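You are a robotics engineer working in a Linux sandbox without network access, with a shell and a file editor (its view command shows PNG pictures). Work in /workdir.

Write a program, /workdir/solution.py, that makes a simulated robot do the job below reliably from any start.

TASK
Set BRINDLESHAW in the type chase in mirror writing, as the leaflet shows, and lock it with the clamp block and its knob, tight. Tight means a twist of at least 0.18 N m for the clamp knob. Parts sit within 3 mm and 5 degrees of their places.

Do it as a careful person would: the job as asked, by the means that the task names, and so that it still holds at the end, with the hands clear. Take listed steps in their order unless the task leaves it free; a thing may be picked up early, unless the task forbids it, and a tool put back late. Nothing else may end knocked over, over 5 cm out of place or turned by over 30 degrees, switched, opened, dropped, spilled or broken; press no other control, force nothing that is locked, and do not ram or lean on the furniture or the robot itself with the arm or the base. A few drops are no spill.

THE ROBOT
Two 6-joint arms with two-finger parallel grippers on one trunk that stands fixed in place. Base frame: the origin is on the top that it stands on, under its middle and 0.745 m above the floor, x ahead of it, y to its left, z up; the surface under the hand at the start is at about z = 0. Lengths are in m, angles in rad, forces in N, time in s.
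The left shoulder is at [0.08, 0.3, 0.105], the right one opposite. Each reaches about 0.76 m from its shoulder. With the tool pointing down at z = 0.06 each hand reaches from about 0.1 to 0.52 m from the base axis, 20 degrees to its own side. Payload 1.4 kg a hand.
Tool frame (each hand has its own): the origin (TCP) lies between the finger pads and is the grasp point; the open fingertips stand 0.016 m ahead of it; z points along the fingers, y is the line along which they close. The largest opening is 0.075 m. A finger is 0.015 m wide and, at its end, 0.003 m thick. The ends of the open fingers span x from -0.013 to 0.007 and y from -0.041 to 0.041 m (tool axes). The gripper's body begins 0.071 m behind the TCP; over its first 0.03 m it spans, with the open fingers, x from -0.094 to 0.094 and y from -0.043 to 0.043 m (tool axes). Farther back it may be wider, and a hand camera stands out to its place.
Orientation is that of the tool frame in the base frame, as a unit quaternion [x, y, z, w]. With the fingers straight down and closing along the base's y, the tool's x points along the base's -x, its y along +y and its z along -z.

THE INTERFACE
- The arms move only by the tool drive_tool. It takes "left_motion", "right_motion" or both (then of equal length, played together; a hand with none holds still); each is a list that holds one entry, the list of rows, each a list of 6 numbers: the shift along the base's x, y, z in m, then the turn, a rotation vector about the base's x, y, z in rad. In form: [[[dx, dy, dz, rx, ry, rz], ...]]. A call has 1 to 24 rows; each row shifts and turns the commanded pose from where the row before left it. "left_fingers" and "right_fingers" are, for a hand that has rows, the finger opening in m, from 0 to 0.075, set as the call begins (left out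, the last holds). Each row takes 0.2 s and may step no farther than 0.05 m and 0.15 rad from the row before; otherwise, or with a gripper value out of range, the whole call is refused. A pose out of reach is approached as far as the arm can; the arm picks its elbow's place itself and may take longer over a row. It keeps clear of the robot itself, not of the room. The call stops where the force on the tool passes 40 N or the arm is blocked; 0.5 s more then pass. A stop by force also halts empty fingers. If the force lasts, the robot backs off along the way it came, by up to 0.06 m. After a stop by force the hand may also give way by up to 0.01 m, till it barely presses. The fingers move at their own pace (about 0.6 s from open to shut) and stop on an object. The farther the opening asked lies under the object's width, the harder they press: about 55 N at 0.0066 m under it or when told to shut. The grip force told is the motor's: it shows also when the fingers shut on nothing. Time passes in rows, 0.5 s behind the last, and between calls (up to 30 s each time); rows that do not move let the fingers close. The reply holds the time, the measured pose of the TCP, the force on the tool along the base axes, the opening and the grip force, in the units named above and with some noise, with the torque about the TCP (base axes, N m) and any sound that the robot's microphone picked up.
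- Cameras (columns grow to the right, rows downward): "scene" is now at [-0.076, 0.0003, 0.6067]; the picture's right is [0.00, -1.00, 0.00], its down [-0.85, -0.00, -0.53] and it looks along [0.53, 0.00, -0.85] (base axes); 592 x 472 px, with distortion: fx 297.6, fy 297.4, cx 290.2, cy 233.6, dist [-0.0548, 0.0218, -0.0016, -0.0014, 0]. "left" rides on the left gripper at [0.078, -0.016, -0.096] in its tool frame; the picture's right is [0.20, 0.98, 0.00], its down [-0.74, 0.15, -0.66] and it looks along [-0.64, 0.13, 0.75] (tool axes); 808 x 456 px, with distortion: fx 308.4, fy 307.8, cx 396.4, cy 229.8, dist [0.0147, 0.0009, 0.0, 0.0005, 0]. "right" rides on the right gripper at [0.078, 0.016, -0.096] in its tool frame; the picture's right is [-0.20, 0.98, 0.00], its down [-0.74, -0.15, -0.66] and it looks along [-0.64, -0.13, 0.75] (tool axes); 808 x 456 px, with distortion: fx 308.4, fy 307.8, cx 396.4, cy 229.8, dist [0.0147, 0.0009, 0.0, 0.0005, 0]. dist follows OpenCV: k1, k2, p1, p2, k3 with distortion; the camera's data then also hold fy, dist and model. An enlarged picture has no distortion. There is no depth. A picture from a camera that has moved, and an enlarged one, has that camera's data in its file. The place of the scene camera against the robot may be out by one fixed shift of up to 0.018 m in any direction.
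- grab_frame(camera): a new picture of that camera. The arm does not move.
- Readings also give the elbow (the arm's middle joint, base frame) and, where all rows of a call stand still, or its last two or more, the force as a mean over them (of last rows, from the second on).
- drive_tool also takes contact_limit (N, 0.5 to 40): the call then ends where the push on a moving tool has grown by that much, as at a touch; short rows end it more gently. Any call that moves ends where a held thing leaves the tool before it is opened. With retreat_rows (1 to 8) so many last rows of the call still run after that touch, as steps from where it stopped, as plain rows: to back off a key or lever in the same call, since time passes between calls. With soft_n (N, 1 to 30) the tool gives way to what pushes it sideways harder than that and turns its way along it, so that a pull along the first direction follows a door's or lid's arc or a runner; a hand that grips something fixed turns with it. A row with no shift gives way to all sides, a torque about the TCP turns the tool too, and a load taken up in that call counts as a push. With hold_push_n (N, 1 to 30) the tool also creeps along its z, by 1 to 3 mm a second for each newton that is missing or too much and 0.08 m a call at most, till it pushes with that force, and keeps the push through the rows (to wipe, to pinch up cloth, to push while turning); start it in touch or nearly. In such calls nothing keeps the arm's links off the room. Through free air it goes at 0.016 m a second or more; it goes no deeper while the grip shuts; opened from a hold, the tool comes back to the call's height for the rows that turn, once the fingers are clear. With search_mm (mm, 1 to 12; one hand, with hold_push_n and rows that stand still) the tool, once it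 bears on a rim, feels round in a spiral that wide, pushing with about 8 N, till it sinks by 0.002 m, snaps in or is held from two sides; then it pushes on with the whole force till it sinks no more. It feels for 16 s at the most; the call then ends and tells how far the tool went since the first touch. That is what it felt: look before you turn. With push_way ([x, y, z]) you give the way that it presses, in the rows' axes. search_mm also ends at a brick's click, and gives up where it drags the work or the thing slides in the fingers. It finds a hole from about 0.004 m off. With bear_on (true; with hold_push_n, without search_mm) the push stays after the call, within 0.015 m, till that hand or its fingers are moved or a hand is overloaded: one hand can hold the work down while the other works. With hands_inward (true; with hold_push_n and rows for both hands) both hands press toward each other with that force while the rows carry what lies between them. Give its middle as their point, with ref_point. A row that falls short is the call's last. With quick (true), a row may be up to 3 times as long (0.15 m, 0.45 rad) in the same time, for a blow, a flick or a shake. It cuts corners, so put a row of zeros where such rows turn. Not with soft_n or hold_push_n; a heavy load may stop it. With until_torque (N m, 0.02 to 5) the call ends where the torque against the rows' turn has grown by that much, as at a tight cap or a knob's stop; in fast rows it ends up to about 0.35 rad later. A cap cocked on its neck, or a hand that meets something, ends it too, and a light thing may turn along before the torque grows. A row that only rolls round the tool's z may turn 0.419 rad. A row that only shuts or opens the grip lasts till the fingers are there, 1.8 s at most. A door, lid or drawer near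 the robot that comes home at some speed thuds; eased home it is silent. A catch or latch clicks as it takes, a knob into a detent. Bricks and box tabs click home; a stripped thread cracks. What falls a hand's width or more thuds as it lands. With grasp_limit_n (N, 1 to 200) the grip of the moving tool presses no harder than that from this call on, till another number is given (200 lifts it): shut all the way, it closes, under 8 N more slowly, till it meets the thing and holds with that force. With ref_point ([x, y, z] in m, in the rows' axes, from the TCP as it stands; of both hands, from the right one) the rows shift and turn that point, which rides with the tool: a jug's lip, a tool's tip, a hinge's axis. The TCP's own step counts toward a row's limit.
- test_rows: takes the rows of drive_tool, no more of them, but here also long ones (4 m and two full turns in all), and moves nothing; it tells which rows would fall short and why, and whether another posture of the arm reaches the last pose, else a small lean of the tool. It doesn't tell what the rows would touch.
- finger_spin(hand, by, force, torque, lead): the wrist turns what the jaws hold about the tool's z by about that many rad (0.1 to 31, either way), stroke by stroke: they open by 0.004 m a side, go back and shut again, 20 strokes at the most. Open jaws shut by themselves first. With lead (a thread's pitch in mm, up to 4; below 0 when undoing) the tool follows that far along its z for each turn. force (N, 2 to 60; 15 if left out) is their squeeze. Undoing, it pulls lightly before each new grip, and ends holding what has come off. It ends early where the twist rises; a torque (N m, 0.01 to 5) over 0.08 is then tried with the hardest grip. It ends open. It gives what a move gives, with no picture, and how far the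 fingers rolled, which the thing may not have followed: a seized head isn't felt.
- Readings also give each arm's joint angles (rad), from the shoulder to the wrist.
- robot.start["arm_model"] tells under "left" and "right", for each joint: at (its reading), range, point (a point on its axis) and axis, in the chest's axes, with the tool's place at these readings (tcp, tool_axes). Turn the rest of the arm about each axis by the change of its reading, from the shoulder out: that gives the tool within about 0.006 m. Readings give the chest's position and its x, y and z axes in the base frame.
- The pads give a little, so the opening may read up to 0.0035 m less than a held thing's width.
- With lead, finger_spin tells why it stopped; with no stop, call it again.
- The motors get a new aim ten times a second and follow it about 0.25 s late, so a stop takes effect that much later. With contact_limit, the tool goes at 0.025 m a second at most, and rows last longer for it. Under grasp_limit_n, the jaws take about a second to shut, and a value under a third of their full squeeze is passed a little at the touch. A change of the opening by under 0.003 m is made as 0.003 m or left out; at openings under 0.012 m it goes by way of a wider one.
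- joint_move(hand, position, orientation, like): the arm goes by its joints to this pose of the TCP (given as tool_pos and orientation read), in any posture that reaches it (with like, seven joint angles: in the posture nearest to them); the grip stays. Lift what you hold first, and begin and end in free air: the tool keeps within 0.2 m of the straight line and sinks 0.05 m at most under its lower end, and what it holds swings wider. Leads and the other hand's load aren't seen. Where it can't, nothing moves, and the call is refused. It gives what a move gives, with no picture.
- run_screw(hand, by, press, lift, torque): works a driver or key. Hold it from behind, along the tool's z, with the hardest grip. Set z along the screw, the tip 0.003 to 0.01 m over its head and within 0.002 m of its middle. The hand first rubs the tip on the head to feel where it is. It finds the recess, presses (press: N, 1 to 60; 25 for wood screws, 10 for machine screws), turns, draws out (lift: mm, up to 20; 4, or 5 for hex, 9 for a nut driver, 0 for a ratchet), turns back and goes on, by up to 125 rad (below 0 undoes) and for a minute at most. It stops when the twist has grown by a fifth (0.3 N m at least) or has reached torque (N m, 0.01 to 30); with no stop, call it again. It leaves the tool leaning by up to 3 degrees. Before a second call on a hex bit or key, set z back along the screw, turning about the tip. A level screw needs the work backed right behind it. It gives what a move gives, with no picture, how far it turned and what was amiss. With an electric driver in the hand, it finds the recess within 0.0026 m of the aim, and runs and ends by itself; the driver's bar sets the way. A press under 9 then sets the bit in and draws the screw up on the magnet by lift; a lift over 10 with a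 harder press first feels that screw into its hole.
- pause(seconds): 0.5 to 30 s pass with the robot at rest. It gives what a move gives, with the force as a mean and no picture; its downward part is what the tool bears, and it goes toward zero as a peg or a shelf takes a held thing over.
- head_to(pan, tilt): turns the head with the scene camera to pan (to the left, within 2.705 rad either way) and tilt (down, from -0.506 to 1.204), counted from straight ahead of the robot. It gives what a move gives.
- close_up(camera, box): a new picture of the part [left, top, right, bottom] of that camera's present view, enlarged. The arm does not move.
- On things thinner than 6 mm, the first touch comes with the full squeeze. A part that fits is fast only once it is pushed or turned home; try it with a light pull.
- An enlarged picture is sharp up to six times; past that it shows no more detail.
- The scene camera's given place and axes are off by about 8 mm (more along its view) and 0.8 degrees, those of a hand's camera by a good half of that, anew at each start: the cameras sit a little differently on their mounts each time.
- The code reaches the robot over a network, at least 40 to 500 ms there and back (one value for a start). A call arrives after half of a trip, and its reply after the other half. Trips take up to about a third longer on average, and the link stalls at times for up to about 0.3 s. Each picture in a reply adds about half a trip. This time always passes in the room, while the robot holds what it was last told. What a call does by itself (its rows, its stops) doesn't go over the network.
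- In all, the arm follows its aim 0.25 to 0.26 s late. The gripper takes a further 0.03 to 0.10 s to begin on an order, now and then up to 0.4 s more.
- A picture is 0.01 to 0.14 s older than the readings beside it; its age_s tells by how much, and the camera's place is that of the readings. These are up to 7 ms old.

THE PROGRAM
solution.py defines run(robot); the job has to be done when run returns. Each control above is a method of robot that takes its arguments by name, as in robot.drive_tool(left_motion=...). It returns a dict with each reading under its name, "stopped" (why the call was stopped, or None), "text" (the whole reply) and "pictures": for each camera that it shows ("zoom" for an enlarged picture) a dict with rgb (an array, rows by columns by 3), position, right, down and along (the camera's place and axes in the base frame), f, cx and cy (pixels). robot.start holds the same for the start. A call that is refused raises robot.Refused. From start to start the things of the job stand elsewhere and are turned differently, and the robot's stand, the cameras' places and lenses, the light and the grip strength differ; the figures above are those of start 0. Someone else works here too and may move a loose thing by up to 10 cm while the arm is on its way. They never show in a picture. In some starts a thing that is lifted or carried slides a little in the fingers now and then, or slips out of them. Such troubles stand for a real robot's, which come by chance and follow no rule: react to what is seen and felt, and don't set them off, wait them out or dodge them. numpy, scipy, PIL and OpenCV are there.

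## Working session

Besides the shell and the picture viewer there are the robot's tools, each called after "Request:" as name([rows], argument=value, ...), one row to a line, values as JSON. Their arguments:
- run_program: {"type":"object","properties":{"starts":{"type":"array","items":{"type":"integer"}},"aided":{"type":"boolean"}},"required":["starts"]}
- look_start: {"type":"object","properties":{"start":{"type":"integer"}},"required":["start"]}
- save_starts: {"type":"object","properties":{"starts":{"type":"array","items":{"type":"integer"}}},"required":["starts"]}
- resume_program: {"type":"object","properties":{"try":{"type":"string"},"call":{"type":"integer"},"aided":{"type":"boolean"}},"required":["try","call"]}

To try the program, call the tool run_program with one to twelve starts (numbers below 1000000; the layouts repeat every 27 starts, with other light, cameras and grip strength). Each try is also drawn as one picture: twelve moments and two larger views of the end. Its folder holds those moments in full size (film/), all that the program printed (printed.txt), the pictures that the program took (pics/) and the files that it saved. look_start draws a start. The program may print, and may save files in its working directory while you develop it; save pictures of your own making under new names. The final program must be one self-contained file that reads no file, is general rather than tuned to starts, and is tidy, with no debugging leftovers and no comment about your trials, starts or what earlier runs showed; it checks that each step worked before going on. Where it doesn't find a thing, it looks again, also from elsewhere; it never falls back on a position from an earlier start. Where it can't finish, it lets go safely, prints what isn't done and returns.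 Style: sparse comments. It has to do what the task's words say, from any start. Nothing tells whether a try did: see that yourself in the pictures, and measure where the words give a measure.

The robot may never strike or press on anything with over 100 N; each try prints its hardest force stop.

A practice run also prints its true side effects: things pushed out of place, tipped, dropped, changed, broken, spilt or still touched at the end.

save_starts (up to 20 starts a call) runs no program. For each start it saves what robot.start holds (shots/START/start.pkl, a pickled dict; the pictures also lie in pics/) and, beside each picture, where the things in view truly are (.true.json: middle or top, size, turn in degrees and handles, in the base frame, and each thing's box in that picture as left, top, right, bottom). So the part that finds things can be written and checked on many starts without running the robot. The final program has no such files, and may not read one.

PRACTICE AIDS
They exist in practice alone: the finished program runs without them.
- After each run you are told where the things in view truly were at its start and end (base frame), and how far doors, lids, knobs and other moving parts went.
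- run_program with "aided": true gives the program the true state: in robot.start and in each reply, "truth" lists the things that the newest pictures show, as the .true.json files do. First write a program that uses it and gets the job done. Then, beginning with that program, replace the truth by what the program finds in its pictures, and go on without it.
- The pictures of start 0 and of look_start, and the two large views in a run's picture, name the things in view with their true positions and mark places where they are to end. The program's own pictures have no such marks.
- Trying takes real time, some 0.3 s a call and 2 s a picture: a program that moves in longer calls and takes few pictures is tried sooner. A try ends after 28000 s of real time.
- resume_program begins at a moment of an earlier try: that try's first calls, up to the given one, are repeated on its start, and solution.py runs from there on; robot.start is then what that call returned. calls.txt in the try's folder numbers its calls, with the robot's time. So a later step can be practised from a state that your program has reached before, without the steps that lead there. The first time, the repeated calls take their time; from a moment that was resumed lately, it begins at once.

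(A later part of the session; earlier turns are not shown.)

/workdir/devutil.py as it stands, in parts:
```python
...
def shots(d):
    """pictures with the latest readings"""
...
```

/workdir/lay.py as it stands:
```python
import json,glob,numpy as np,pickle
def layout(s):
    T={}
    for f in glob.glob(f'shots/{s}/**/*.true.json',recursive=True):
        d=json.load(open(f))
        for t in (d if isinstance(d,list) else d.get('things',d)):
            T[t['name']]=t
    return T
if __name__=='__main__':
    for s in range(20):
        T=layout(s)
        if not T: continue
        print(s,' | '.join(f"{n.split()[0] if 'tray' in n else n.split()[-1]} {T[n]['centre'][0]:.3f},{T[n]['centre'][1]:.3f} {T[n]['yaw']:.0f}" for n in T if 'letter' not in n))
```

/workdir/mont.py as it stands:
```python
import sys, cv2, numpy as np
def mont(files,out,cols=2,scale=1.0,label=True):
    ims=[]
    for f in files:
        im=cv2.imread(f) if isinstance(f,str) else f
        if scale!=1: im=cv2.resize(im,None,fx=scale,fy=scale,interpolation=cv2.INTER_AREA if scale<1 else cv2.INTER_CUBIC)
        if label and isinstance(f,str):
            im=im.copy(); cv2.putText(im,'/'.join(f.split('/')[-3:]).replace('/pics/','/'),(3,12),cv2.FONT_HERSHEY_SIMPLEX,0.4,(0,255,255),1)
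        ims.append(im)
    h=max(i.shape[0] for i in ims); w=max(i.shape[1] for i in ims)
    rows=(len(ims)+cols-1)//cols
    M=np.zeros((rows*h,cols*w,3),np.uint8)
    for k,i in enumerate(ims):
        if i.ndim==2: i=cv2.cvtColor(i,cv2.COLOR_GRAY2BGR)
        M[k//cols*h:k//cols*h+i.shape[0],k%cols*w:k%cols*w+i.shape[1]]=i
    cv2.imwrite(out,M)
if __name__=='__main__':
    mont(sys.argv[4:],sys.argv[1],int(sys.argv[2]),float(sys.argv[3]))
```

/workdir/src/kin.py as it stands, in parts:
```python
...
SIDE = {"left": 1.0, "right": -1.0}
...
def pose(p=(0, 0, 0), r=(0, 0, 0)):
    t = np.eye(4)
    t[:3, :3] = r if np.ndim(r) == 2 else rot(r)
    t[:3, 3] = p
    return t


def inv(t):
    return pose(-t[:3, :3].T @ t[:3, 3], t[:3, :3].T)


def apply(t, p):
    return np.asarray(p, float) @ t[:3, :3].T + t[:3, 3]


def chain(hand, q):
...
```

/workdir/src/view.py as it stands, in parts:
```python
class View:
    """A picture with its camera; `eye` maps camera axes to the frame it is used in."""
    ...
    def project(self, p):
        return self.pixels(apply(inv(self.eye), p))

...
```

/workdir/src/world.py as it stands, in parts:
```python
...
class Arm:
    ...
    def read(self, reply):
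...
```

Request:
run_program(starts=[27,28,29,30,31,32,33,34,35,36,38,39], aided=true)

```text
start 27: the program ran to its end; ended at 37 s after 36 calls; force stops 0; side effects: none; picture: runs/010_start27/film.png
truly, at the start (base frame, m): type chase middle [0.193, 0.12, 0.02], turned -75.0 degrees; letter b type middle [0.209, -0.255, 0.016], turned -101.0 degrees; letter r type middle [0.389, 0.195, 0.016], turned -91.0 degrees; letter i type middle [0.336, 0.271, 0.016], turned -91.0 degrees; letter n type middle [0.219, -0.206, 0.016], turned -101.0 degrees; letter d type middle [0.272, -0.217, 0.016], turned -101.0 degrees; letter l type middle [0.262, -0.266, 0.016], turned -101.0 degrees; letter e type middle [0.391, 0.345, 0.016], turned -91.0 degrees; letter s type middle [0.282, -0.168, 0.016], turned -101.0 degrees; letter h type middle [0.39, 0.245, 0.016], turned -91.0 degrees; letter a type middle [0.337, 0.321, 0.016], turned -91.0 degrees; letter w type middle [0.336, 0.221, 0.016], turned -91.0 degrees; clamp block middle [0.419, -0.031, 0.011], turned 20.0 degrees; clamp knob middle [0.241, -0.074, 0.009], turned 82.0 degrees; letter t type middle [0.391, 0.295, 0.016], turned -91.0 degrees; left type tray middle [0.363, 0.27, 0.006], turned -91.0 degrees
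truly, at the end (base frame, m): type chase middle [0.193, 0.12, 0.02], turned -75.0 degrees; letter b type middle [0.209, -0.255, 0.016], turned -101.0 degrees; letter r type middle [0.389, 0.195, 0.016], turned -91.0 degrees; letter i type middle [0.336, 0.271, 0.016], turned -91.0 degrees; letter n type middle [0.219, -0.206, 0.016], turned -101.0 degrees; letter d type middle [0.272, -0.217, 0.016], turned -101.0 degrees; letter l type middle [0.262, -0.266, 0.016], turned -101.0 degrees; letter e type middle [0.391, 0.345, 0.016], turned -91.0 degrees; letter s type middle [0.282, -0.168, 0.016], turned -101.0 degrees; letter h type middle [0.39, 0.245, 0.016], turned -91.0 degrees; letter a type middle [0.337, 0.321, 0.016], turned -91.0 degrees; letter w type middle [0.336, 0.221, 0.016], turned -91.0 degrees; clamp block middle [0.419, -0.031, 0.011], turned 20.0 degrees; clamp knob middle [0.241, -0.074, 0.009], turned 82.0 degrees; letter c type middle [0.252, -0.315, 0.016], turned -101.0 degrees; right type tray middle [0.24, -0.236, 0.006], turned -101.0 degrees
real seconds 29 cpu 1 calls 36

start 28: the program ran to its end; ended at 38 s after 37 calls; force stops 0; side effects: none; picture: runs/010_start28/film.png
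truly, at the start (base frame, m): type chase middle [0.231, -0.091, 0.02], turned 1.0 degrees; letter b type middle [0.206, -0.336, 0.016], turned -99.0 degrees; letter r type middle [0.361, 0.171, 0.016], turned -70.0 degrees; letter i type middle [0.285, 0.223, 0.016], turned -70.0 degrees; letter n type middle [0.214, -0.287, 0.016], turned -99.0 degrees; letter d type middle [0.267, -0.295, 0.016], turned -99.0 degrees; letter l type middle [0.26, -0.344, 0.016], turned -99.0 degrees; letter e type middle [0.31, 0.312, 0.016], turned -70.0 degrees; letter s type middle [0.275, -0.246, 0.016], turned -99.0 degrees; letter h type middle [0.344, 0.218, 0.016], turned -70.0 degrees; letter a type middle [0.268, 0.27, 0.016], turned -70.0 degrees; letter w type middle [0.302, 0.176, 0.016], turned -70.0 degrees; clamp block middle [0.132, 0.071, 0.011], turned 114.0 degrees; clamp knob middle [0.317, 0.02, 0.009], turned -156.0 degrees; letter t type middle [0.327, 0.265, 0.016], turned -70.0 degrees; left type tray middle [0.31, 0.232, 0.006], turned -70.0 degrees
truly, at the end (base frame, m): type chase middle [0.231, -0.091, 0.02], turned 1.0 degrees; letter b type middle [0.206, -0.336, 0.016], turned -99.0 degrees; letter r type middle [0.361, 0.171, 0.016], turned -70.0 degrees; letter i type middle [0.285, 0.223, 0.016], turned -70.0 degrees; letter n type middle [0.214, -0.287, 0.016], turned -99.0 degrees; letter d type middle [0.267, -0.295, 0.016], turned -99.0 degrees; letter l type middle [0.26, -0.344, 0.016], turned -99.0 degrees; letter e type middle [0.31, 0.312, 0.016], turned -70.0 degrees; letter s type middle [0.275, -0.246, 0.016], turned -99.0 degrees; letter h type middle [0.344, 0.218, 0.016], turned -70.0 degrees; letter a type middle [0.268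, 0.27, 0.016], turned -70.0 degrees; letter w type middle [0.302, 0.176, 0.016], turned -70.0 degrees; clamp block middle [0.132, 0.071, 0.011], turned 114.0 degrees; clamp knob middle [0.317, 0.02, 0.009], turned -156.0 degrees; right type tray middle [0.237, -0.316, 0.006], turned -99.0 degrees; letter t type middle [0.327, 0.265, 0.016], turned -70.0 degrees
real seconds 31 cpu 1 calls 37

start 29: the program ran to its end; ended at 36 s after 35 calls; force stops 0; side effects: none; picture: runs/010_start29/film.png
truly, at the start (base frame, m): type chase middle [0.326, -0.223, 0.02], turned 61.0 degrees; letter b type middle [0.146, -0.568, 0.016], turned -51.0 degrees; letter r type middle [0.356, -0.018, 0.016], turned -86.0 degrees; letter i type middle [0.297, 0.054, 0.016], turned -86.0 degrees; letter n type middle [0.115, -0.529, 0.016], turned -51.0 degrees; letter d type middle [0.157, -0.495, 0.016], turned -51.0 degrees; letter l type middle [0.188, -0.534, 0.016], turned -51.0 degrees; letter e type middle [0.346, 0.132, 0.016], turned -86.0 degrees; letter s type middle [0.126, -0.456, 0.016], turned -51.0 degrees; letter h type middle [0.352, 0.032, 0.016], turned -86.0 degrees; letter a type middle [0.294, 0.104, 0.016], turned -86.0 degrees; letter w type middle [0.3, 0.004, 0.016], turned -86.0 degrees; clamp block middle [0.139, -0.247, 0.011], turned 60.0 degrees; clamp knob middle [0.326, -0.439, 0.009], turned 116.0 degrees; leaflet middle [0.569, -0.267, 0.133], turned -98.0 degrees; letter t type middle [0.349, 0.082, 0.016], turned -86.0 degrees
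truly, at the end (base frame, m): type chase middle [0.326, -0.223, 0.02], turned 61.0 degrees; letter b type middle [0.146, -0.568, 0.016], turned -51.0 degrees; letter r type middle [0.356, -0.018, 0.016], turned -86.0 degrees; letter i type middle [0.297, 0.054, 0.016], turned -86.0 degrees; letter n type middle [0.115, -0.529, 0.016], turned -51.0 degrees; letter d type middle [0.157, -0.495, 0.016], turned -51.0 degrees; letter l type middle [0.188, -0.534, 0.016], turned -51.0 degrees; letter e type middle [0.346, 0.132, 0.016], turned -86.0 degrees; letter s type middle [0.126, -0.456, 0.016], turned -51.0 degrees; letter h type middle [0.352, 0.032, 0.016], turned -86.0 degrees; letter a type middle [0.294, 0.104, 0.016], turned -86.0 degrees; letter w type middle [0.3, 0.004, 0.016], turned -86.0 degrees; clamp block middle [0.139, -0.247, 0.011], turned 60.0 degrees; clamp knob middle [0.326, -0.439, 0.009], turned 116.0 degrees; letter t type middle [0.349, 0.082, 0.016], turned -86.0 degrees; right type tray middle [0.152, -0.532, 0.006], turned -51.0 degrees
real seconds 29 cpu 1 calls 35

start 30: the program ran to its end; ended at 43 s after 36 calls; force stops 0; side effects: none; picture: runs/010_start30/film.png
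truly, at the start (base frame, m): type chase middle [0.226, -0.002, 0.02], turned 34.0 degrees; letter b type middle [0.263, -0.308, 0.016], turned -82.0 degrees; letter r type middle [0.408, 0.223, 0.016], turned -91.0 degrees; letter i type middle [0.355, 0.299, 0.016], turned -91.0 degrees; letter n type middle [0.256, -0.259, 0.016], turned -82.0 degrees; letter d type middle [0.31, -0.251, 0.016], turned -82.0 degrees; letter l type middle [0.317, -0.301, 0.016], turned -82.0 degrees; letter e type middle [0.411, 0.373, 0.016], turned -91.0 degrees; letter s type middle [0.303, -0.202, 0.016], turned -82.0 degrees; letter h type middle [0.409, 0.273, 0.016], turned -91.0 degrees; letter a type middle [0.356, 0.349, 0.016], turned -91.0 degrees; letter w type middle [0.355, 0.249, 0.016], turned -91.0 degrees; clamp block middle [0.413, -0.1, 0.011], turned -58.0 degrees; clamp knob middle [-0.005, -0.146, 0.009], turned 95.0 degrees; letter t type middle [0.41, 0.323, 0.016], turned -91.0 degrees; left type tray middle [0.382, 0.299, 0.006], turned -91.0 degrees
truly, at the end (base frame, m): type chase middle [0.226, -0.002, 0.02], turned 34.0 degrees; letter b type middle [0.263, -0.308, 0.016], turned -82.0 degrees; letter r type middle [0.408, 0.223, 0.016], turned -91.0 degrees; letter i type middle [0.355, 0.299, 0.016], turned -91.0 degrees; letter n type middle [0.256, -0.259, 0.016], turned -82.0 degrees; letter d type middle [0.31, -0.251, 0.016], turned -82.0 degrees; letter l type middle [0.317, -0.301, 0.016], turned -82.0 degrees; letter e type middle [0.411, 0.373, 0.016], turned -91.0 degrees; letter s type middle [0.303, -0.202, 0.016], turned -82.0 degrees; letter h type middle [0.409, 0.273, 0.016], turned -91.0 degrees; letter a type middle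 [0.356, 0.349, 0.016], turned -91.0 degrees; letter w type middle [0.355, 0.249, 0.016], turned -91.0 degrees; clamp block middle [0.413, -0.1, 0.011], turned -58.0 degrees; clamp knob middle [-0.005, -0.146, 0.009], turned 95.0 degrees; right type tray middle [0.287, -0.28, 0.006], turned -82.0 degrees; letter c type middle [0.324, -0.35, 0.016], turned -82.0 degrees
real seconds 33 cpu 1 calls 36

start 31: the program ran to its end; ended at 33 s after 36 calls; force stops 0; side effects: none; picture: runs/010_start31/film.png
truly, at the start (base frame, m): type chase middle [0.165, 0.035, 0.02], turned -102.0 degrees; letter b type middle [0.336, -0.285, 0.016], turned -103.0 degrees; letter r type middle [0.268, 0.276, 0.016], turned -80.0 degrees; letter i type middle [0.201, 0.341, 0.016], turned -80.0 degrees; letter n type middle [0.347, -0.236, 0.016], turned -103.0 degrees; letter d type middle [0.4, -0.248, 0.016], turned -103.0 degrees; letter l type middle [0.389, -0.297, 0.016], turned -103.0 degrees; letter s type middle [0.411, -0.199, 0.016], turned -103.0 degrees; letter h type middle [0.259, 0.325, 0.016], turned -80.0 degrees; letter w type middle [0.21, 0.291, 0.016], turned -80.0 degrees; clamp block middle [0.392, 0.167, 0.011], turned -85.0 degrees; clamp knob middle [0.141, -0.154, 0.009], turned 81.0 degrees; letter c type middle [0.378, -0.345, 0.016], turned -103.0 degrees; right type tray middle [0.368, -0.266, 0.006], turned -103.0 degrees; letter t type middle [0.25, 0.375, 0.016], turned -80.0 degrees; left type tray middle [0.228, 0.345, 0.006], turned -80.0 degrees
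truly, at the end (base frame, m): type chase middle [0.165, 0.035, 0.02], turned -102.0 degrees; letter b type middle [0.336, -0.285, 0.016], turned -103.0 degrees; letter r type middle [0.268, 0.276, 0.016], turned -80.0 degrees; letter i type middle [0.201, 0.341, 0.016], turned -80.0 degrees; letter n type middle [0.347, -0.236, 0.016], turned -103.0 degrees; letter d type middle [0.4, -0.248, 0.016], turned -103.0 degrees; letter l type middle [0.389, -0.297, 0.016], turned -103.0 degrees; letter e type middle [0.242, 0.424, 0.016], turned -80.0 degrees; letter s type middle [0.411, -0.199, 0.016], turned -103.0 degrees; letter h type middle [0.259, 0.325, 0.016], turned -80.0 degrees; letter a type middle [0.193, 0.39, 0.016], turned -80.0 degrees; letter w type middle [0.21, 0.291, 0.016], turned -80.0 degrees; clamp block middle [0.392, 0.167, 0.011], turned -85.0 degrees; clamp knob middle [0.141, -0.154, 0.009], turned 81.0 degrees; letter t type middle [0.25, 0.375, 0.016], turned -80.0 degrees; left type tray middle [0.228, 0.345, 0.006], turned -80.0 degrees
real seconds 28 cpu 1 calls 36

start 32: the program ran to its end; ended at 41 s after 35 calls; force stops 0; side effects: none; picture: runs/010_start32/film.png
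truly, at the start (base frame, m): type chase middle [0.169, 0.123, 0.02], turned -134.0 degrees; letter b type middle [0.25, -0.183, 0.016], turned -67.0 degrees; letter r type middle [0.376, 0.343, 0.016], turned -92.0 degrees; letter i type middle [0.325, 0.42, 0.016], turned -92.0 degrees; letter n type middle [0.231, -0.137, 0.016], turned -67.0 degrees; letter d type middle [0.281, -0.116, 0.016], turned -67.0 degrees; letter l type middle [0.3, -0.162, 0.016], turned -67.0 degrees; letter e type middle [0.381, 0.493, 0.016], turned -92.0 degrees; letter s type middle [0.261, -0.07, 0.016], turned -67.0 degrees; letter h type middle [0.378, 0.393, 0.016], turned -92.0 degrees; letter a type middle [0.327, 0.47, 0.016], turned -92.0 degrees; letter w type middle [0.323, 0.37, 0.016], turned -92.0 degrees; clamp block middle [0.343, 0.056, 0.011], turned -63.0 degrees; clamp knob middle [0.173, 0.292, 0.009], turned -5.0 degrees; letter c type middle [0.32, -0.208, 0.016], turned -67.0 degrees; left type tray middle [0.352, 0.419, 0.006], turned -92.0 degrees
truly, at the end (base frame, m): type chase middle [0.169, 0.123, 0.02], turned -134.0 degrees; letter b type middle [0.25, -0.183, 0.016], turned -67.0 degrees; letter r type middle [0.376, 0.343, 0.016], turned -92.0 degrees; letter i type middle [0.325, 0.42, 0.016], turned -92.0 degrees; letter n type middle [0.231, -0.137, 0.016], turned -67.0 degrees; letter d type middle [0.281, -0.116, 0.016], turned -67.0 degrees; letter l type middle [0.3, -0.162, 0.016], turned -67.0 degrees; letter e type middle [0.381, 0.493, 0.016], turned -92.0 degrees; letter s type middle [0.261, -0.07, 0.016], turned -67.0 degrees; letter h type middle [0.378, 0.393, 0.016], turned -92.0 degrees; letter a type middle [0.327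, 0.47, 0.016], turned -92.0 degrees; letter w type middle [0.323, 0.37, 0.016], turned -92.0 degrees; clamp block middle [0.343, 0.056, 0.011], turned -63.0 degrees; clamp knob middle [0.173, 0.292, 0.009], turned -5.0 degrees; letter c type middle [0.32, -0.208, 0.016], turned -67.0 degrees; right type tray middle [0.266, -0.15, 0.006], turned -67.0 degrees
real seconds 31 cpu 1 calls 35

start 33: the program ran to its end; ended at 33 s after 37 calls; force stops 0; side effects: none; picture: runs/010_start33/film.png
truly, at the start (base frame, m): type chase middle [0.209, -0.102, 0.02], turned -144.0 degrees; letter b type middle [0.301, -0.458, 0.016], turned -85.0 degrees; letter r type middle [0.292, 0.098, 0.016], turned -101.0 degrees; letter i type middle [0.254, 0.182, 0.016], turned -101.0 degrees; letter n type middle [0.297, -0.408, 0.016], turned -85.0 degrees; letter d type middle [0.351, -0.403, 0.016], turned -85.0 degrees; letter l type middle [0.355, -0.453, 0.016], turned -85.0 degrees; letter e type middle [0.322, 0.245, 0.016], turned -101.0 degrees; letter s type middle [0.346, -0.354, 0.016], turned -85.0 degrees; letter h type middle [0.302, 0.147, 0.016], turned -101.0 degrees; letter a type middle [0.264, 0.231, 0.016], turned -101.0 degrees; letter w type middle [0.244, 0.133, 0.016], turned -101.0 degrees; clamp block middle [0.165, 0.065, 0.011], turned 100.0 degrees; clamp knob middle [0.113, -0.427, 0.009], turned -96.0 degrees; letter t type middle [0.312, 0.196, 0.016], turned -101.0 degrees; right type tray middle [0.326, -0.431, 0.006], turned -85.0 degrees
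truly, at the end (base frame, m): type chase middle [0.209, -0.102, 0.02], turned -144.0 degrees; letter b type middle [0.301, -0.458, 0.016], turned -85.0 degrees; letter r type middle [0.292, 0.098, 0.016], turned -101.0 degrees; letter i type middle [0.254, 0.182, 0.016], turned -101.0 degrees; letter n type middle [0.297, -0.408, 0.016], turned -85.0 degrees; letter d type middle [0.351, -0.403, 0.016], turned -85.0 degrees; letter l type middle [0.355, -0.453, 0.016], turned -85.0 degrees; letter e type middle [0.322, 0.245, 0.016], turned -101.0 degrees; letter s type middle [0.346, -0.354, 0.016], turned -85.0 degrees; letter h type middle [0.302, 0.147, 0.016], turned -101.0 degrees; letter a type middle [0.264, 0.231, 0.016], turned -101.0 degrees; letter w type middle [0.244, 0.133, 0.016], turned -101.0 degrees; clamp block middle [0.165, 0.065, 0.011], turned 100.0 degrees; letter t type middle [0.312, 0.196, 0.016], turned -101.0 degrees; left type tray middle [0.28, 0.177, 0.006], turned -101.0 degrees; right type tray middle [0.326, -0.431, 0.006], turned -85.0 degrees
real seconds 31 cpu 1 calls 37

start 34: the program ran to its end; ended at 49 s after 37 calls; force stops 0; side effects: none; picture: runs/010_start34/film.png
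truly, at the start (base frame, m): type chase middle [0.243, 0.211, 0.02], turned -82.0 degrees; letter b type middle [0.131, -0.079, 0.016], turned -87.0 degrees; letter i type middle [0.2, 0.485, 0.016], turned -74.0 degrees; letter n type middle [0.129, -0.029, 0.016], turned -87.0 degrees; letter d type middle [0.182, -0.026, 0.016], turned -87.0 degrees; letter l type middle [0.185, -0.076, 0.016], turned -87.0 degrees; letter e type middle [0.231, 0.571, 0.016], turned -74.0 degrees; letter s type middle [0.18, 0.024, 0.016], turned -87.0 degrees; letter a type middle [0.186, 0.533, 0.016], turned -74.0 degrees; clamp block middle [0.427, 0.262, 0.011], turned -117.0 degrees; clamp knob middle [0.379, 0.164, 0.009], turned 48.0 degrees; leaflet middle [0.588, 0.197, 0.133], turned -89.0 degrees; left type tray middle [0.226, 0.492, 0.006], turned -74.0 degrees; letter c type middle [0.187, -0.126, 0.016], turned -87.0 degrees; letter t type middle [0.245, 0.523, 0.016], turned -74.0 degrees; right type tray middle [0.157, -0.052, 0.006], turned -87.0 degrees
truly, at the end (base frame, m): type chase middle [0.243, 0.211, 0.02], turned -82.0 degrees; letter b type middle [0.131, -0.079, 0.016], turned -87.0 degrees; letter r type middle [0.272, 0.427, 0.016], turned -74.0 degrees; letter i type middle [0.2, 0.485, 0.016], turned -74.0 degrees; letter n type middle [0.129, -0.029, 0.016], turned -87.0 degrees; letter d type middle [0.182, -0.026, 0.016], turned -87.0 degrees; letter l type middle [0.185, -0.076, 0.016], turned -87.0 degrees; letter e type middle [0.231, 0.571, 0.016], turned -74.0 degrees; letter s type middle [0.18, 0.024, 0.016], turned -87.0 degrees; letter h type middle [0.258, 0.475, 0.016], turned -74.0 degrees; letter a type middle [0.186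, 0.533, 0.016], turned -74.0 degrees; letter w type middle [0.213, 0.436, 0.016], turned -74.0 degrees; clamp block middle [0.427, 0.262, 0.011], turned -117.0 degrees; clamp knob middle [0.379, 0.164, 0.009], turned 48.0 degrees; letter c type middle [0.187, -0.126, 0.016], turned -87.0 degrees; left type tray middle [0.226, 0.492, 0.006], turned -74.0 degrees
real seconds 32 cpu 1 calls 37

start 35: the program ran to its end; ended at 43 s after 38 calls; force stops 0; side effects: none; picture: runs/010_start35/film.png
truly, at the start (base frame, m): type chase middle [0.182, -0.065, 0.02], turned -114.0 degrees; letter b type middle [0.26, -0.353, 0.016], turned -113.0 degrees; letter r type middle [0.267, 0.18, 0.016], turned -107.0 degrees; letter i type middle [0.237, 0.268, 0.016], turned -107.0 degrees; letter n type middle [0.28, -0.307, 0.016], turned -113.0 degrees; letter d type middle [0.329, -0.328, 0.016], turned -113.0 degrees; letter l type middle [0.31, -0.374, 0.016], turned -113.0 degrees; letter e type middle [0.311, 0.324, 0.016], turned -107.0 degrees; letter s type middle [0.349, -0.282, 0.016], turned -113.0 degrees; letter h type middle [0.281, 0.228, 0.016], turned -107.0 degrees; letter a type middle [0.252, 0.316, 0.016], turned -107.0 degrees; letter w type middle [0.222, 0.22, 0.016], turned -107.0 degrees; clamp block middle [0.438, -0.122, 0.011], turned 42.0 degrees; clamp knob middle [0.31, -0.03, 0.009], turned 25.0 degrees; letter t type middle [0.296, 0.276, 0.016], turned -107.0 degrees; right type tray middle [0.295, -0.341, 0.006], turned -113.0 degrees
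truly, at the end (base frame, m): type chase middle [0.182, -0.065, 0.02], turned -114.0 degrees; letter b type middle [0.26, -0.353, 0.016], turned -113.0 degrees; letter r type middle [0.267, 0.18, 0.016], turned -107.0 degrees; letter i type middle [0.237, 0.268, 0.016], turned -107.0 degrees; letter n type middle [0.28, -0.307, 0.016], turned -113.0 degrees; letter d type middle [0.329, -0.328, 0.016], turned -113.0 degrees; letter l type middle [0.31, -0.374, 0.016], turned -113.0 degrees; letter e type middle [0.311, 0.324, 0.016], turned -107.0 degrees; letter s type middle [0.349, -0.282, 0.016], turned -113.0 degrees; letter h type middle [0.281, 0.228, 0.016], turned -107.0 degrees; letter a type middle [0.252, 0.316, 0.016], turned -107.0 degrees; letter w type middle [0.222, 0.22, 0.016], turned -107.0 degrees; clamp block middle [0.438, -0.122, 0.011], turned 42.0 degrees; clamp knob middle [0.31, -0.03, 0.009], turned 25.0 degrees; letter t type middle [0.296, 0.276, 0.016], turned -107.0 degrees; left type tray middle [0.263, 0.26, 0.006], turned -107.0 degrees
real seconds 35 cpu 1 calls 38

start 36: the program ran to its end; ended at 41 s after 37 calls; force stops 0; side effects: none; picture: runs/010_start36/film.png
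truly, at the start (base frame, m): type chase middle [0.42, -0.113, 0.02], turned -91.0 degrees; letter b type middle [0.22, -0.542, 0.016], turned -63.0 degrees; letter r type middle [0.18, -0.076, 0.016], turned -113.0 degrees; letter i type middle [0.16, 0.014, 0.016], turned -113.0 degrees; letter n type middle [0.197, -0.498, 0.016], turned -63.0 degrees; letter l type middle [0.268, -0.518, 0.016], turned -63.0 degrees; letter e type middle [0.24, 0.061, 0.016], turned -113.0 degrees; letter h type middle [0.2, -0.031, 0.016], turned -113.0 degrees; letter a type middle [0.18, 0.06, 0.016], turned -113.0 degrees; letter w type middle [0.141, -0.032, 0.016], turned -113.0 degrees; clamp block middle [0.323, -0.163, 0.011], turned -168.0 degrees; clamp knob middle [0.41, -0.343, 0.009], turned -68.0 degrees; leaflet middle [0.573, -0.171, 0.133], turned -89.0 degrees; right type tray middle [0.233, -0.508, 0.006], turned -63.0 degrees; letter c type middle [0.29, -0.563, 0.016], turned -63.0 degrees; letter t type middle [0.22, 0.015, 0.016], turned -113.0 degrees
truly, at the end (base frame, m): type chase middle [0.42, -0.113, 0.02], turned -91.0 degrees; letter b type middle [0.22, -0.542, 0.016], turned -63.0 degrees; letter r type middle [0.18, -0.076, 0.016], turned -113.0 degrees; letter i type middle [0.16, 0.014, 0.016], turned -113.0 degrees; letter n type middle [0.197, -0.498, 0.016], turned -63.0 degrees; letter d type middle [0.245, -0.473, 0.016], turned -63.0 degrees; letter l type middle [0.268, -0.518, 0.016], turned -63.0 degrees; letter e type middle [0.24, 0.061, 0.016], turned -113.0 degrees; letter s type middle [0.223, -0.429, 0.016], turned -63.0 degrees; letter h type middle [0.2, -0.031, 0.016], turned -113.0 degrees; letter a type middle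 [0.18, 0.06, 0.016], turned -113.0 degrees; letter w type middle [0.141, -0.032, 0.016], turned -113.0 degrees; clamp block middle [0.323, -0.163, 0.011], turned -168.0 degrees; clamp knob middle [0.41, -0.343, 0.009], turned -68.0 degrees; right type tray middle [0.233, -0.508, 0.006], turned -63.0 degrees; letter c type middle [0.29, -0.563, 0.016], turned -63.0 degrees
real seconds 33 cpu 1 calls 37

start 38: the program ran to its end; ended at 32 s after 36 calls; force stops 0; side effects: none; picture: runs/010_start38/film.png
truly, at the start (base frame, m): type chase middle [0.217, -0.189, 0.02], turned 96.0 degrees; letter b type middle [0.126, -0.559, 0.016], turned -85.0 degrees; letter r type middle [0.329, 0.051, 0.016], turned -75.0 degrees; letter i type middle [0.258, 0.11, 0.016], turned -75.0 degrees; letter n type middle [0.122, -0.509, 0.016], turned -85.0 degrees; letter d type middle [0.176, -0.504, 0.016], turned -85.0 degrees; letter l type middle [0.18, -0.554, 0.016], turned -85.0 degrees; letter e type middle [0.291, 0.196, 0.016], turned -75.0 degrees; letter s type middle [0.171, -0.454, 0.016], turned -85.0 degrees; letter h type middle [0.317, 0.099, 0.016], turned -75.0 degrees; letter a type middle [0.245, 0.158, 0.016], turned -75.0 degrees; letter w type middle [0.271, 0.061, 0.016], turned -75.0 degrees; clamp block middle [0.355, -0.231, 0.011], turned -93.0 degrees; clamp knob middle [0.403, -0.417, 0.009], turned -30.0 degrees; letter t type middle [0.304, 0.148, 0.016], turned -75.0 degrees; leaflet middle [0.586, -0.171, 0.133], turned -93.0 degrees
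truly, at the end (base frame, m): type chase middle [0.217, -0.189, 0.02], turned 96.0 degrees; letter b type middle [0.126, -0.559, 0.016], turned -85.0 degrees; letter r type middle [0.329, 0.051, 0.016], turned -75.0 degrees; letter i type middle [0.258, 0.11, 0.016], turned -75.0 degrees; letter n type middle [0.122, -0.509, 0.016], turned -85.0 degrees; letter d type middle [0.176, -0.504, 0.016], turned -85.0 degrees; letter l type middle [0.18, -0.554, 0.016], turned -85.0 degrees; letter e type middle [0.291, 0.196, 0.016], turned -75.0 degrees; letter s type middle [0.171, -0.454, 0.016], turned -85.0 degrees; letter h type middle [0.317, 0.099, 0.016], turned -75.0 degrees; letter a type middle [0.245, 0.158, 0.016], turned -75.0 degrees; letter w type middle [0.271, 0.061, 0.016], turned -75.0 degrees; clamp block middle [0.355, -0.231, 0.011], turned -93.0 degrees; clamp knob middle [0.403, -0.417, 0.009], turned -30.0 degrees; letter t type middle [0.304, 0.148, 0.016], turned -75.0 degrees; left type tray middle [0.284, 0.116, 0.006], turned -75.0 degrees
real seconds 27 cpu 1 calls 36

start 39: the program ran to its end; ended at 53 s after 36 calls; force stops 0; side effects: none; picture: runs/010_start39/film.png
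truly, at the start (base frame, m): type chase middle [0.183, 0.163, 0.02], turned -99.0 degrees; letter b type middle [0.132, -0.146, 0.016], turned -90.0 degrees; letter r type middle [0.179, 0.449, 0.016], turned -121.0 degrees; letter i type middle [0.171, 0.541, 0.016], turned -121.0 degrees; letter n type middle [0.132, -0.096, 0.016], turned -90.0 degrees; letter d type middle [0.186, -0.096, 0.016], turned -90.0 degrees; letter l type middle [0.186, -0.146, 0.016], turned -90.0 degrees; letter e type middle [0.256, 0.578, 0.016], turned -121.0 degrees; letter s type middle [0.186, -0.046, 0.016], turned -90.0 degrees; letter h type middle [0.205, 0.492, 0.016], turned -121.0 degrees; letter a type middle [0.196, 0.584, 0.016], turned -121.0 degrees; letter w type middle [0.146, 0.498, 0.016], turned -121.0 degrees; clamp block middle [0.388, 0.33, 0.011], turned -108.0 degrees; clamp knob middle [0.305, 0.061, 0.009], turned 63.0 degrees; leaflet middle [0.548, 0.276, 0.133], turned -96.0 degrees; letter c type middle [0.185, -0.196, 0.016], turned -90.0 degrees
truly, at the end (base frame, m): type chase middle [0.183, 0.163, 0.02], turned -99.0 degrees; letter b type middle [0.132, -0.146, 0.016], turned -90.0 degrees; letter r type middle [0.179, 0.449, 0.016], turned -121.0 degrees; letter i type middle [0.171, 0.541, 0.016], turned -121.0 degrees; letter n type middle [0.132, -0.096, 0.016], turned -90.0 degrees; letter d type middle [0.186, -0.096, 0.016], turned -90.0 degrees; letter l type middle [0.186, -0.146, 0.016], turned -90.0 degrees; letter e type middle [0.256, 0.578, 0.016], turned -121.0 degrees; letter s type middle [0.186, -0.046, 0.016], turned -90.0 degrees; letter h type middle [0.205, 0.492, 0.016], turned -121.0 degrees; letter a type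 middle [0.196, 0.584, 0.016], turned -121.0 degrees; letter w type middle [0.146, 0.498, 0.016], turned -121.0 degrees; clamp block middle [0.388, 0.33, 0.011], turned -108.0 degrees; clamp knob middle [0.305, 0.061, 0.009], turned 63.0 degrees; letter c type middle [0.185, -0.196, 0.016], turned -90.0 degrees; right type tray middle [0.159, -0.121, 0.006], turned -90.0 degrees
real seconds 35 cpu 1 calls 36
```

```bash
cd /workdir && python3 - <<'EOF'
from devutil import *; from mont import mont
S=shots('runs/010_start36')
mont([p['file'] for p in S[5:]],'v/a.png',4,0.55)
print([(p['n'],p['cam'],p['note'] and list(p['note'].values())) for p in S])
for p in S:
    if p['cam']=='scene': print(p['position'],p['along'],p['read']['head pan, tilt'],p['f'])
EOF
```

```text
[(0, 'scene', None), (0, 'right', None), (0, 'left', None), (1, 'left', ['finger']), (2, 'right', ['finger']), (4, 'scene', ['first']), (6, 'scene', ['first']), (12, 'scene', ['parked']), (13, 'scene', ['zoom', 'clamp knob']), (14, 'scene', ['zoom', 'right type tray']), (16, 'scene', ['parked']), (17, 'scene', ['zoom', 'type chase']), (18, 'scene', ['zoom', 'clamp block']), (19, 'scene', ['zoom', 'left type tray']), (21, 'scene', ['parked']), (23, 'left', ['perch']), (24, 'left', ['zoom', 'left type tray']), (26, 'left', ['perch']), (29, 'right', ['perch']), (30, 'right', ['zoom', 'type chase']), (31, 'right', ['zoom', 'clamp block']), (32, 'right', ['zoom', 'left type tray']), (34, 'right', ['perch']), (35, 'right', ['zoom', 'clamp knob']), (36, 'right', ['zoom', 'right type tray'])]
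[-0.088  -0.0586  0.6163] [ 0.4788 -0.3898 -0.7867] [-0.682, 0.906] 245.9
[-0.1037  0.0577  0.6037] [ 0.3473  0.3562 -0.8675] [0.798, 1.051] 245.9
[-0.1038 -0.0579  0.6037] [ 0.3468 -0.3569 -0.8674] [-0.799, 1.051] 245.9
[-0.1038 -0.0579  0.6037] [ 0.3468 -0.3569 -0.8674] [-0.799, 1.051] 245.9
[-0.1038 -0.0579  0.6037] [ 0.3468 -0.3569 -0.8674] [-0.799, 1.051] 1450.1
[-0.1038 -0.0579  0.6037] [ 0.3468 -0.3569 -0.8674] [-0.799, 1.051] 1411.6
[-0.0793  0.0001  0.6037] [ 0.4977  0.0005 -0.8674] [0.0, 1.051] 245.9
[-0.0793  0.0001  0.6037] [ 0.4977  0.0005 -0.8674] [0.0, 1.051] 1342.5
[-0.0793  0.0001  0.6037] [ 0.4977  0.0005 -0.8674] [0.0, 1.051] 1450.1
[-0.0793  0.0001  0.6037] [ 0.4977  0.0005 -0.8674] [0.0, 1.051] 1125.9
[-0.1037  0.0577  0.6037] [ 0.3474  0.3565 -0.8673] [0.798, 1.049] 245.9
```

View /workdir/v/a.png

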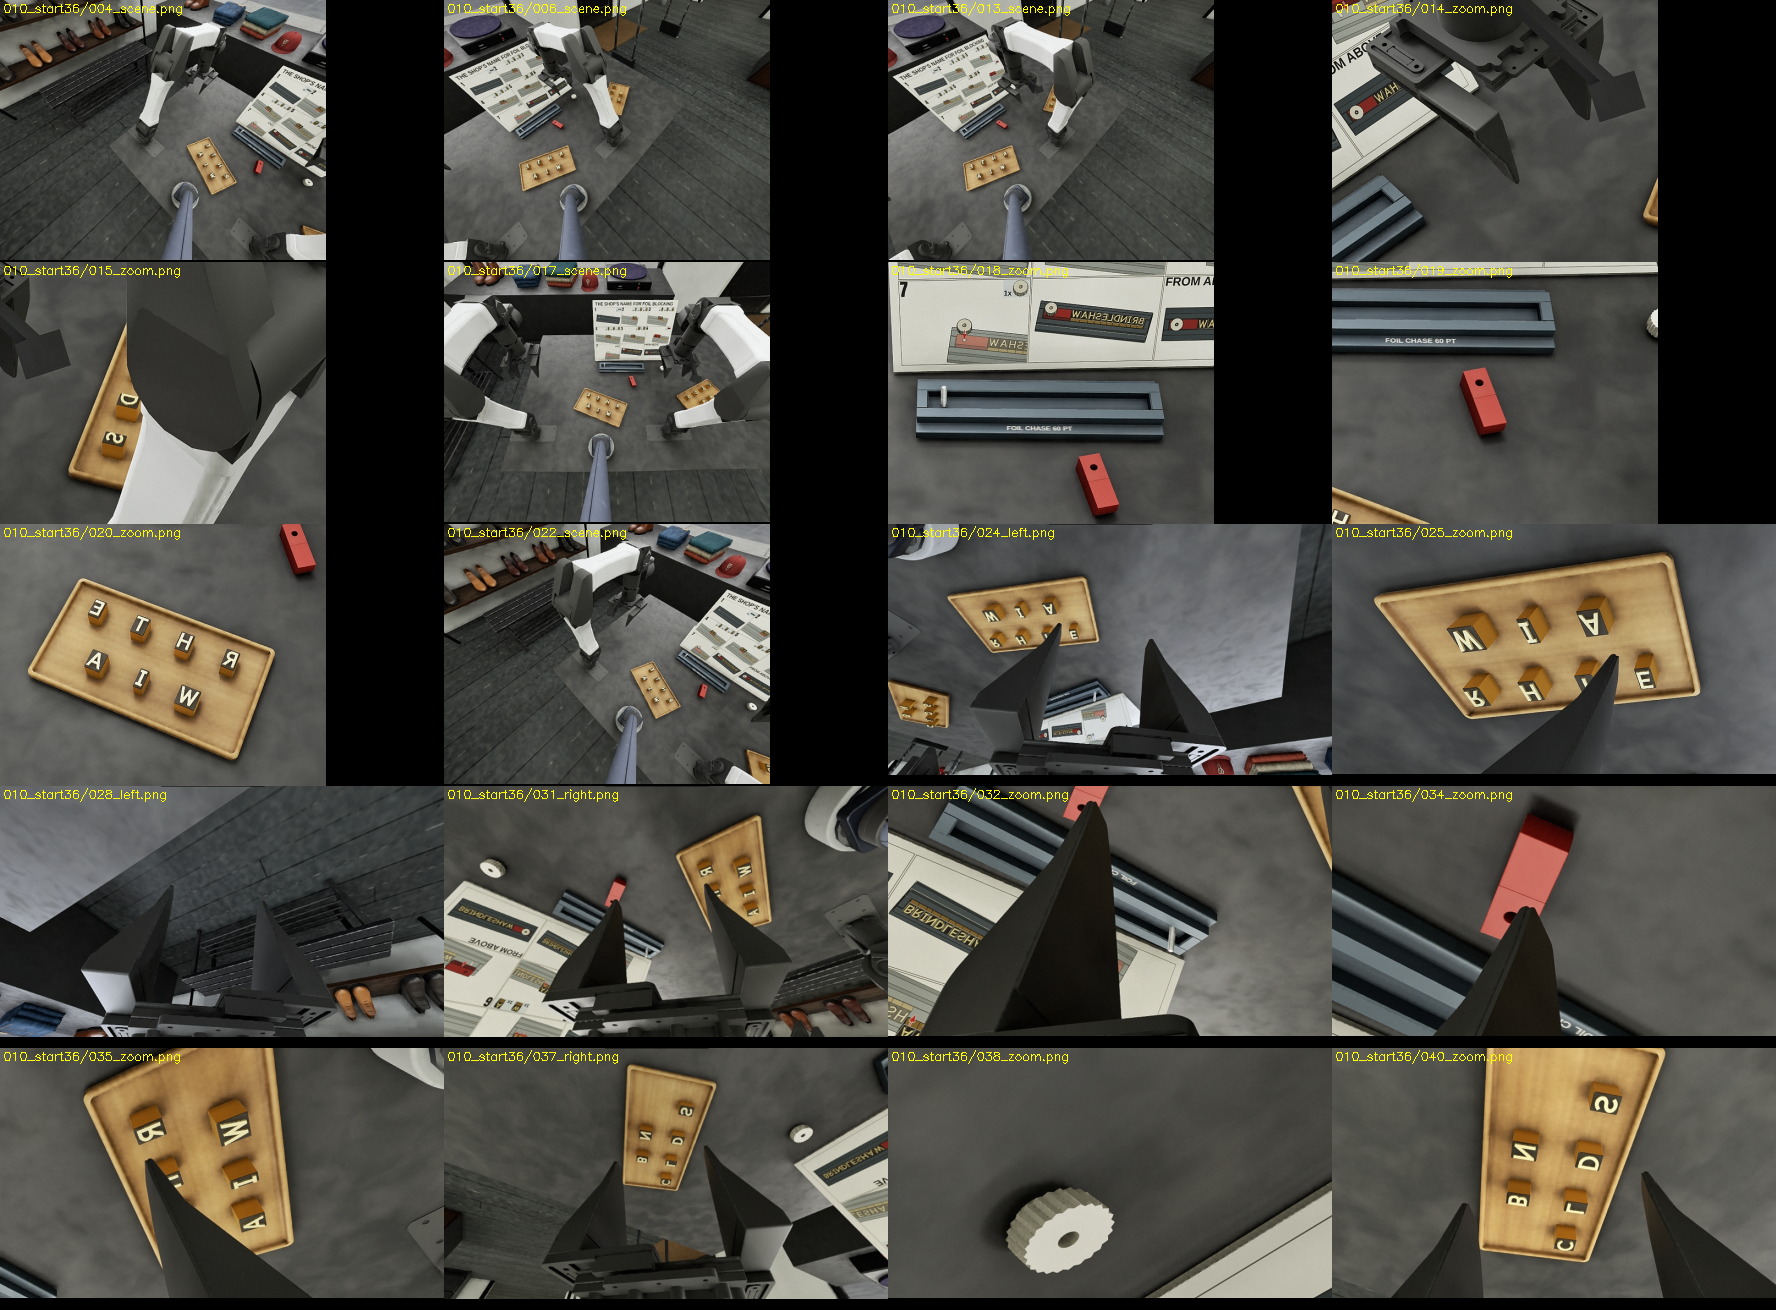

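```bash
cd /workdir && cat > src/solids.py <<'EOF'


# Solids are boxes (frame, low corner, high corner).
CARD_WIDTH, CARD_FOOT, CARD_HEIGHT = 0.42, 0.0965, 0.265
CARD_SLANT, CARD_LEAN = math.hypot(CARD_FOOT, CARD_HEIGHT), math.atan2(CARD_FOOT, CARD_HEIGHT)
CARD_FACE = pose((0, -CARD_FOOT, 0), (-CARD_LEAN, 0, 0))
MAST = [(np.eye(4), (-0.05, -0.05, 0), (0.05, 0.05, 0.045)),
        (pose(r=(0, -0.3, 0)), (-0.028, -0.025, 0), (0.028, 0.025, 0.52))]
LINKS = ((0, (-0.045, -0.04, -0.105), (0.055, 0.04, 0.04)),
         (1, (-0.036, -0.04, 0), (0.036, 0.04, 0.17)),
         (1, (-0.04, -0.052, 0.17), (0.04, 0.052, 0.30)),
         (2, (-0.09, -0.045, -0.03), (0.0, 0.045, 0.10)),
         (2, (-0.092, -0.038, 0.10), (-0.028, 0.038, 0.275)),
         (3, (-0.035, -0.04, 0), (0.065, 0.04, 0.10)),
         (6, (-0.078, -0.034, -0.15), (-0.01, 0.034, -0.08)),
         (6, (-0.094, -0.045, -0.101), (0.01, 0.045, -0.06)),
         (6, (0.01, -0.034, -0.122), (0.1, 0.034, -0.078)))


def card_solids(t):
    return [(t @ pose(r=(0, 0, a)) @ CARD_FACE, (-CARD_WIDTH / 2, 0, 0), (CARD_WIDTH / 2, 0.03, CARD_SLANT))
            for a in (0, math.pi)]


def arm_solids(hand, q, opening):
    frames = chain(hand, q)
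    side = opening / 2
    return [(frames[k], low, high) for k, low, high in LINKS] + [
        (frames[6], (-0.062, -side - 0.028, -0.06), (0.007, side + 0.028, -0.035)),
        (frames[6], (-0.04, -side - 0.016, -0.035), (0.007, side + 0.016, -0.008)),
        (frames[6], (-0.018, -side - 0.007, -0.008), (0.007, side + 0.007, 0.016))]


def grown(solids, by):
    return [(frame, np.subtract(low, by), np.add(high, by)) for frame, low, high in solids]
EOF
cat > an9.py <<'EOF'
exec(open('calib0.py').read()+open('src/solids.py').read())
from mont import mont
from lay import layout
def wire(v,solids,im,k):
    for fr,lo,hi in solids:
        C=np.array([[x,y,z] for x in (lo[0],hi[0]) for y in (lo[1],hi[1]) for z in (lo[2],hi[2])])
        for i in range(8):
            for b in (1,2,4):
                if not i&b:
                    P=apply(fr,np.linspace(C[i],C[i|b],8)); 
                    if (apply(inv(v.eye),P)[:,2]<0.03).any(): continue
                    cv2.polylines(im,[np.rint((v.project(P)+.5)*k-.5).astype(np.int32)],False,(0,255,0),1,cv2.LINE_AA)
ims=[]
OFF=np.radians([-0.5,0.5,0.5,2,1,0])
for run,idx in (('runs/010_start34',(0,7)),('runs/010_start29',(5,6))):
    S=shots(run)
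    for i in idx:
        p=S[i]; v=View(p); k=1.4
        im=cv2.resize(cv2.convertScaleAbs(p['rgb'][:,:,::-1],alpha=1.6),None,fx=k,fy=k,interpolation=cv2.INTER_CUBIC)
        sol=MAST+sum([arm_solids(h,np.delete(p['read'][h+'_joint angles'],2)+OFF,0.075) for h in SIDE],[])
        t=S[-1]['truth'].get('leaflet')
        if t: sol+=card_solids(pose((*t['centre'][:2],0),(0,0,math.radians(t['yaw']))))
        wire(v,sol,im,k); ims.append(im)
mont(ims,'v/a.png',2)
EOF
python3 an9.py
```

```text
(no output)
```

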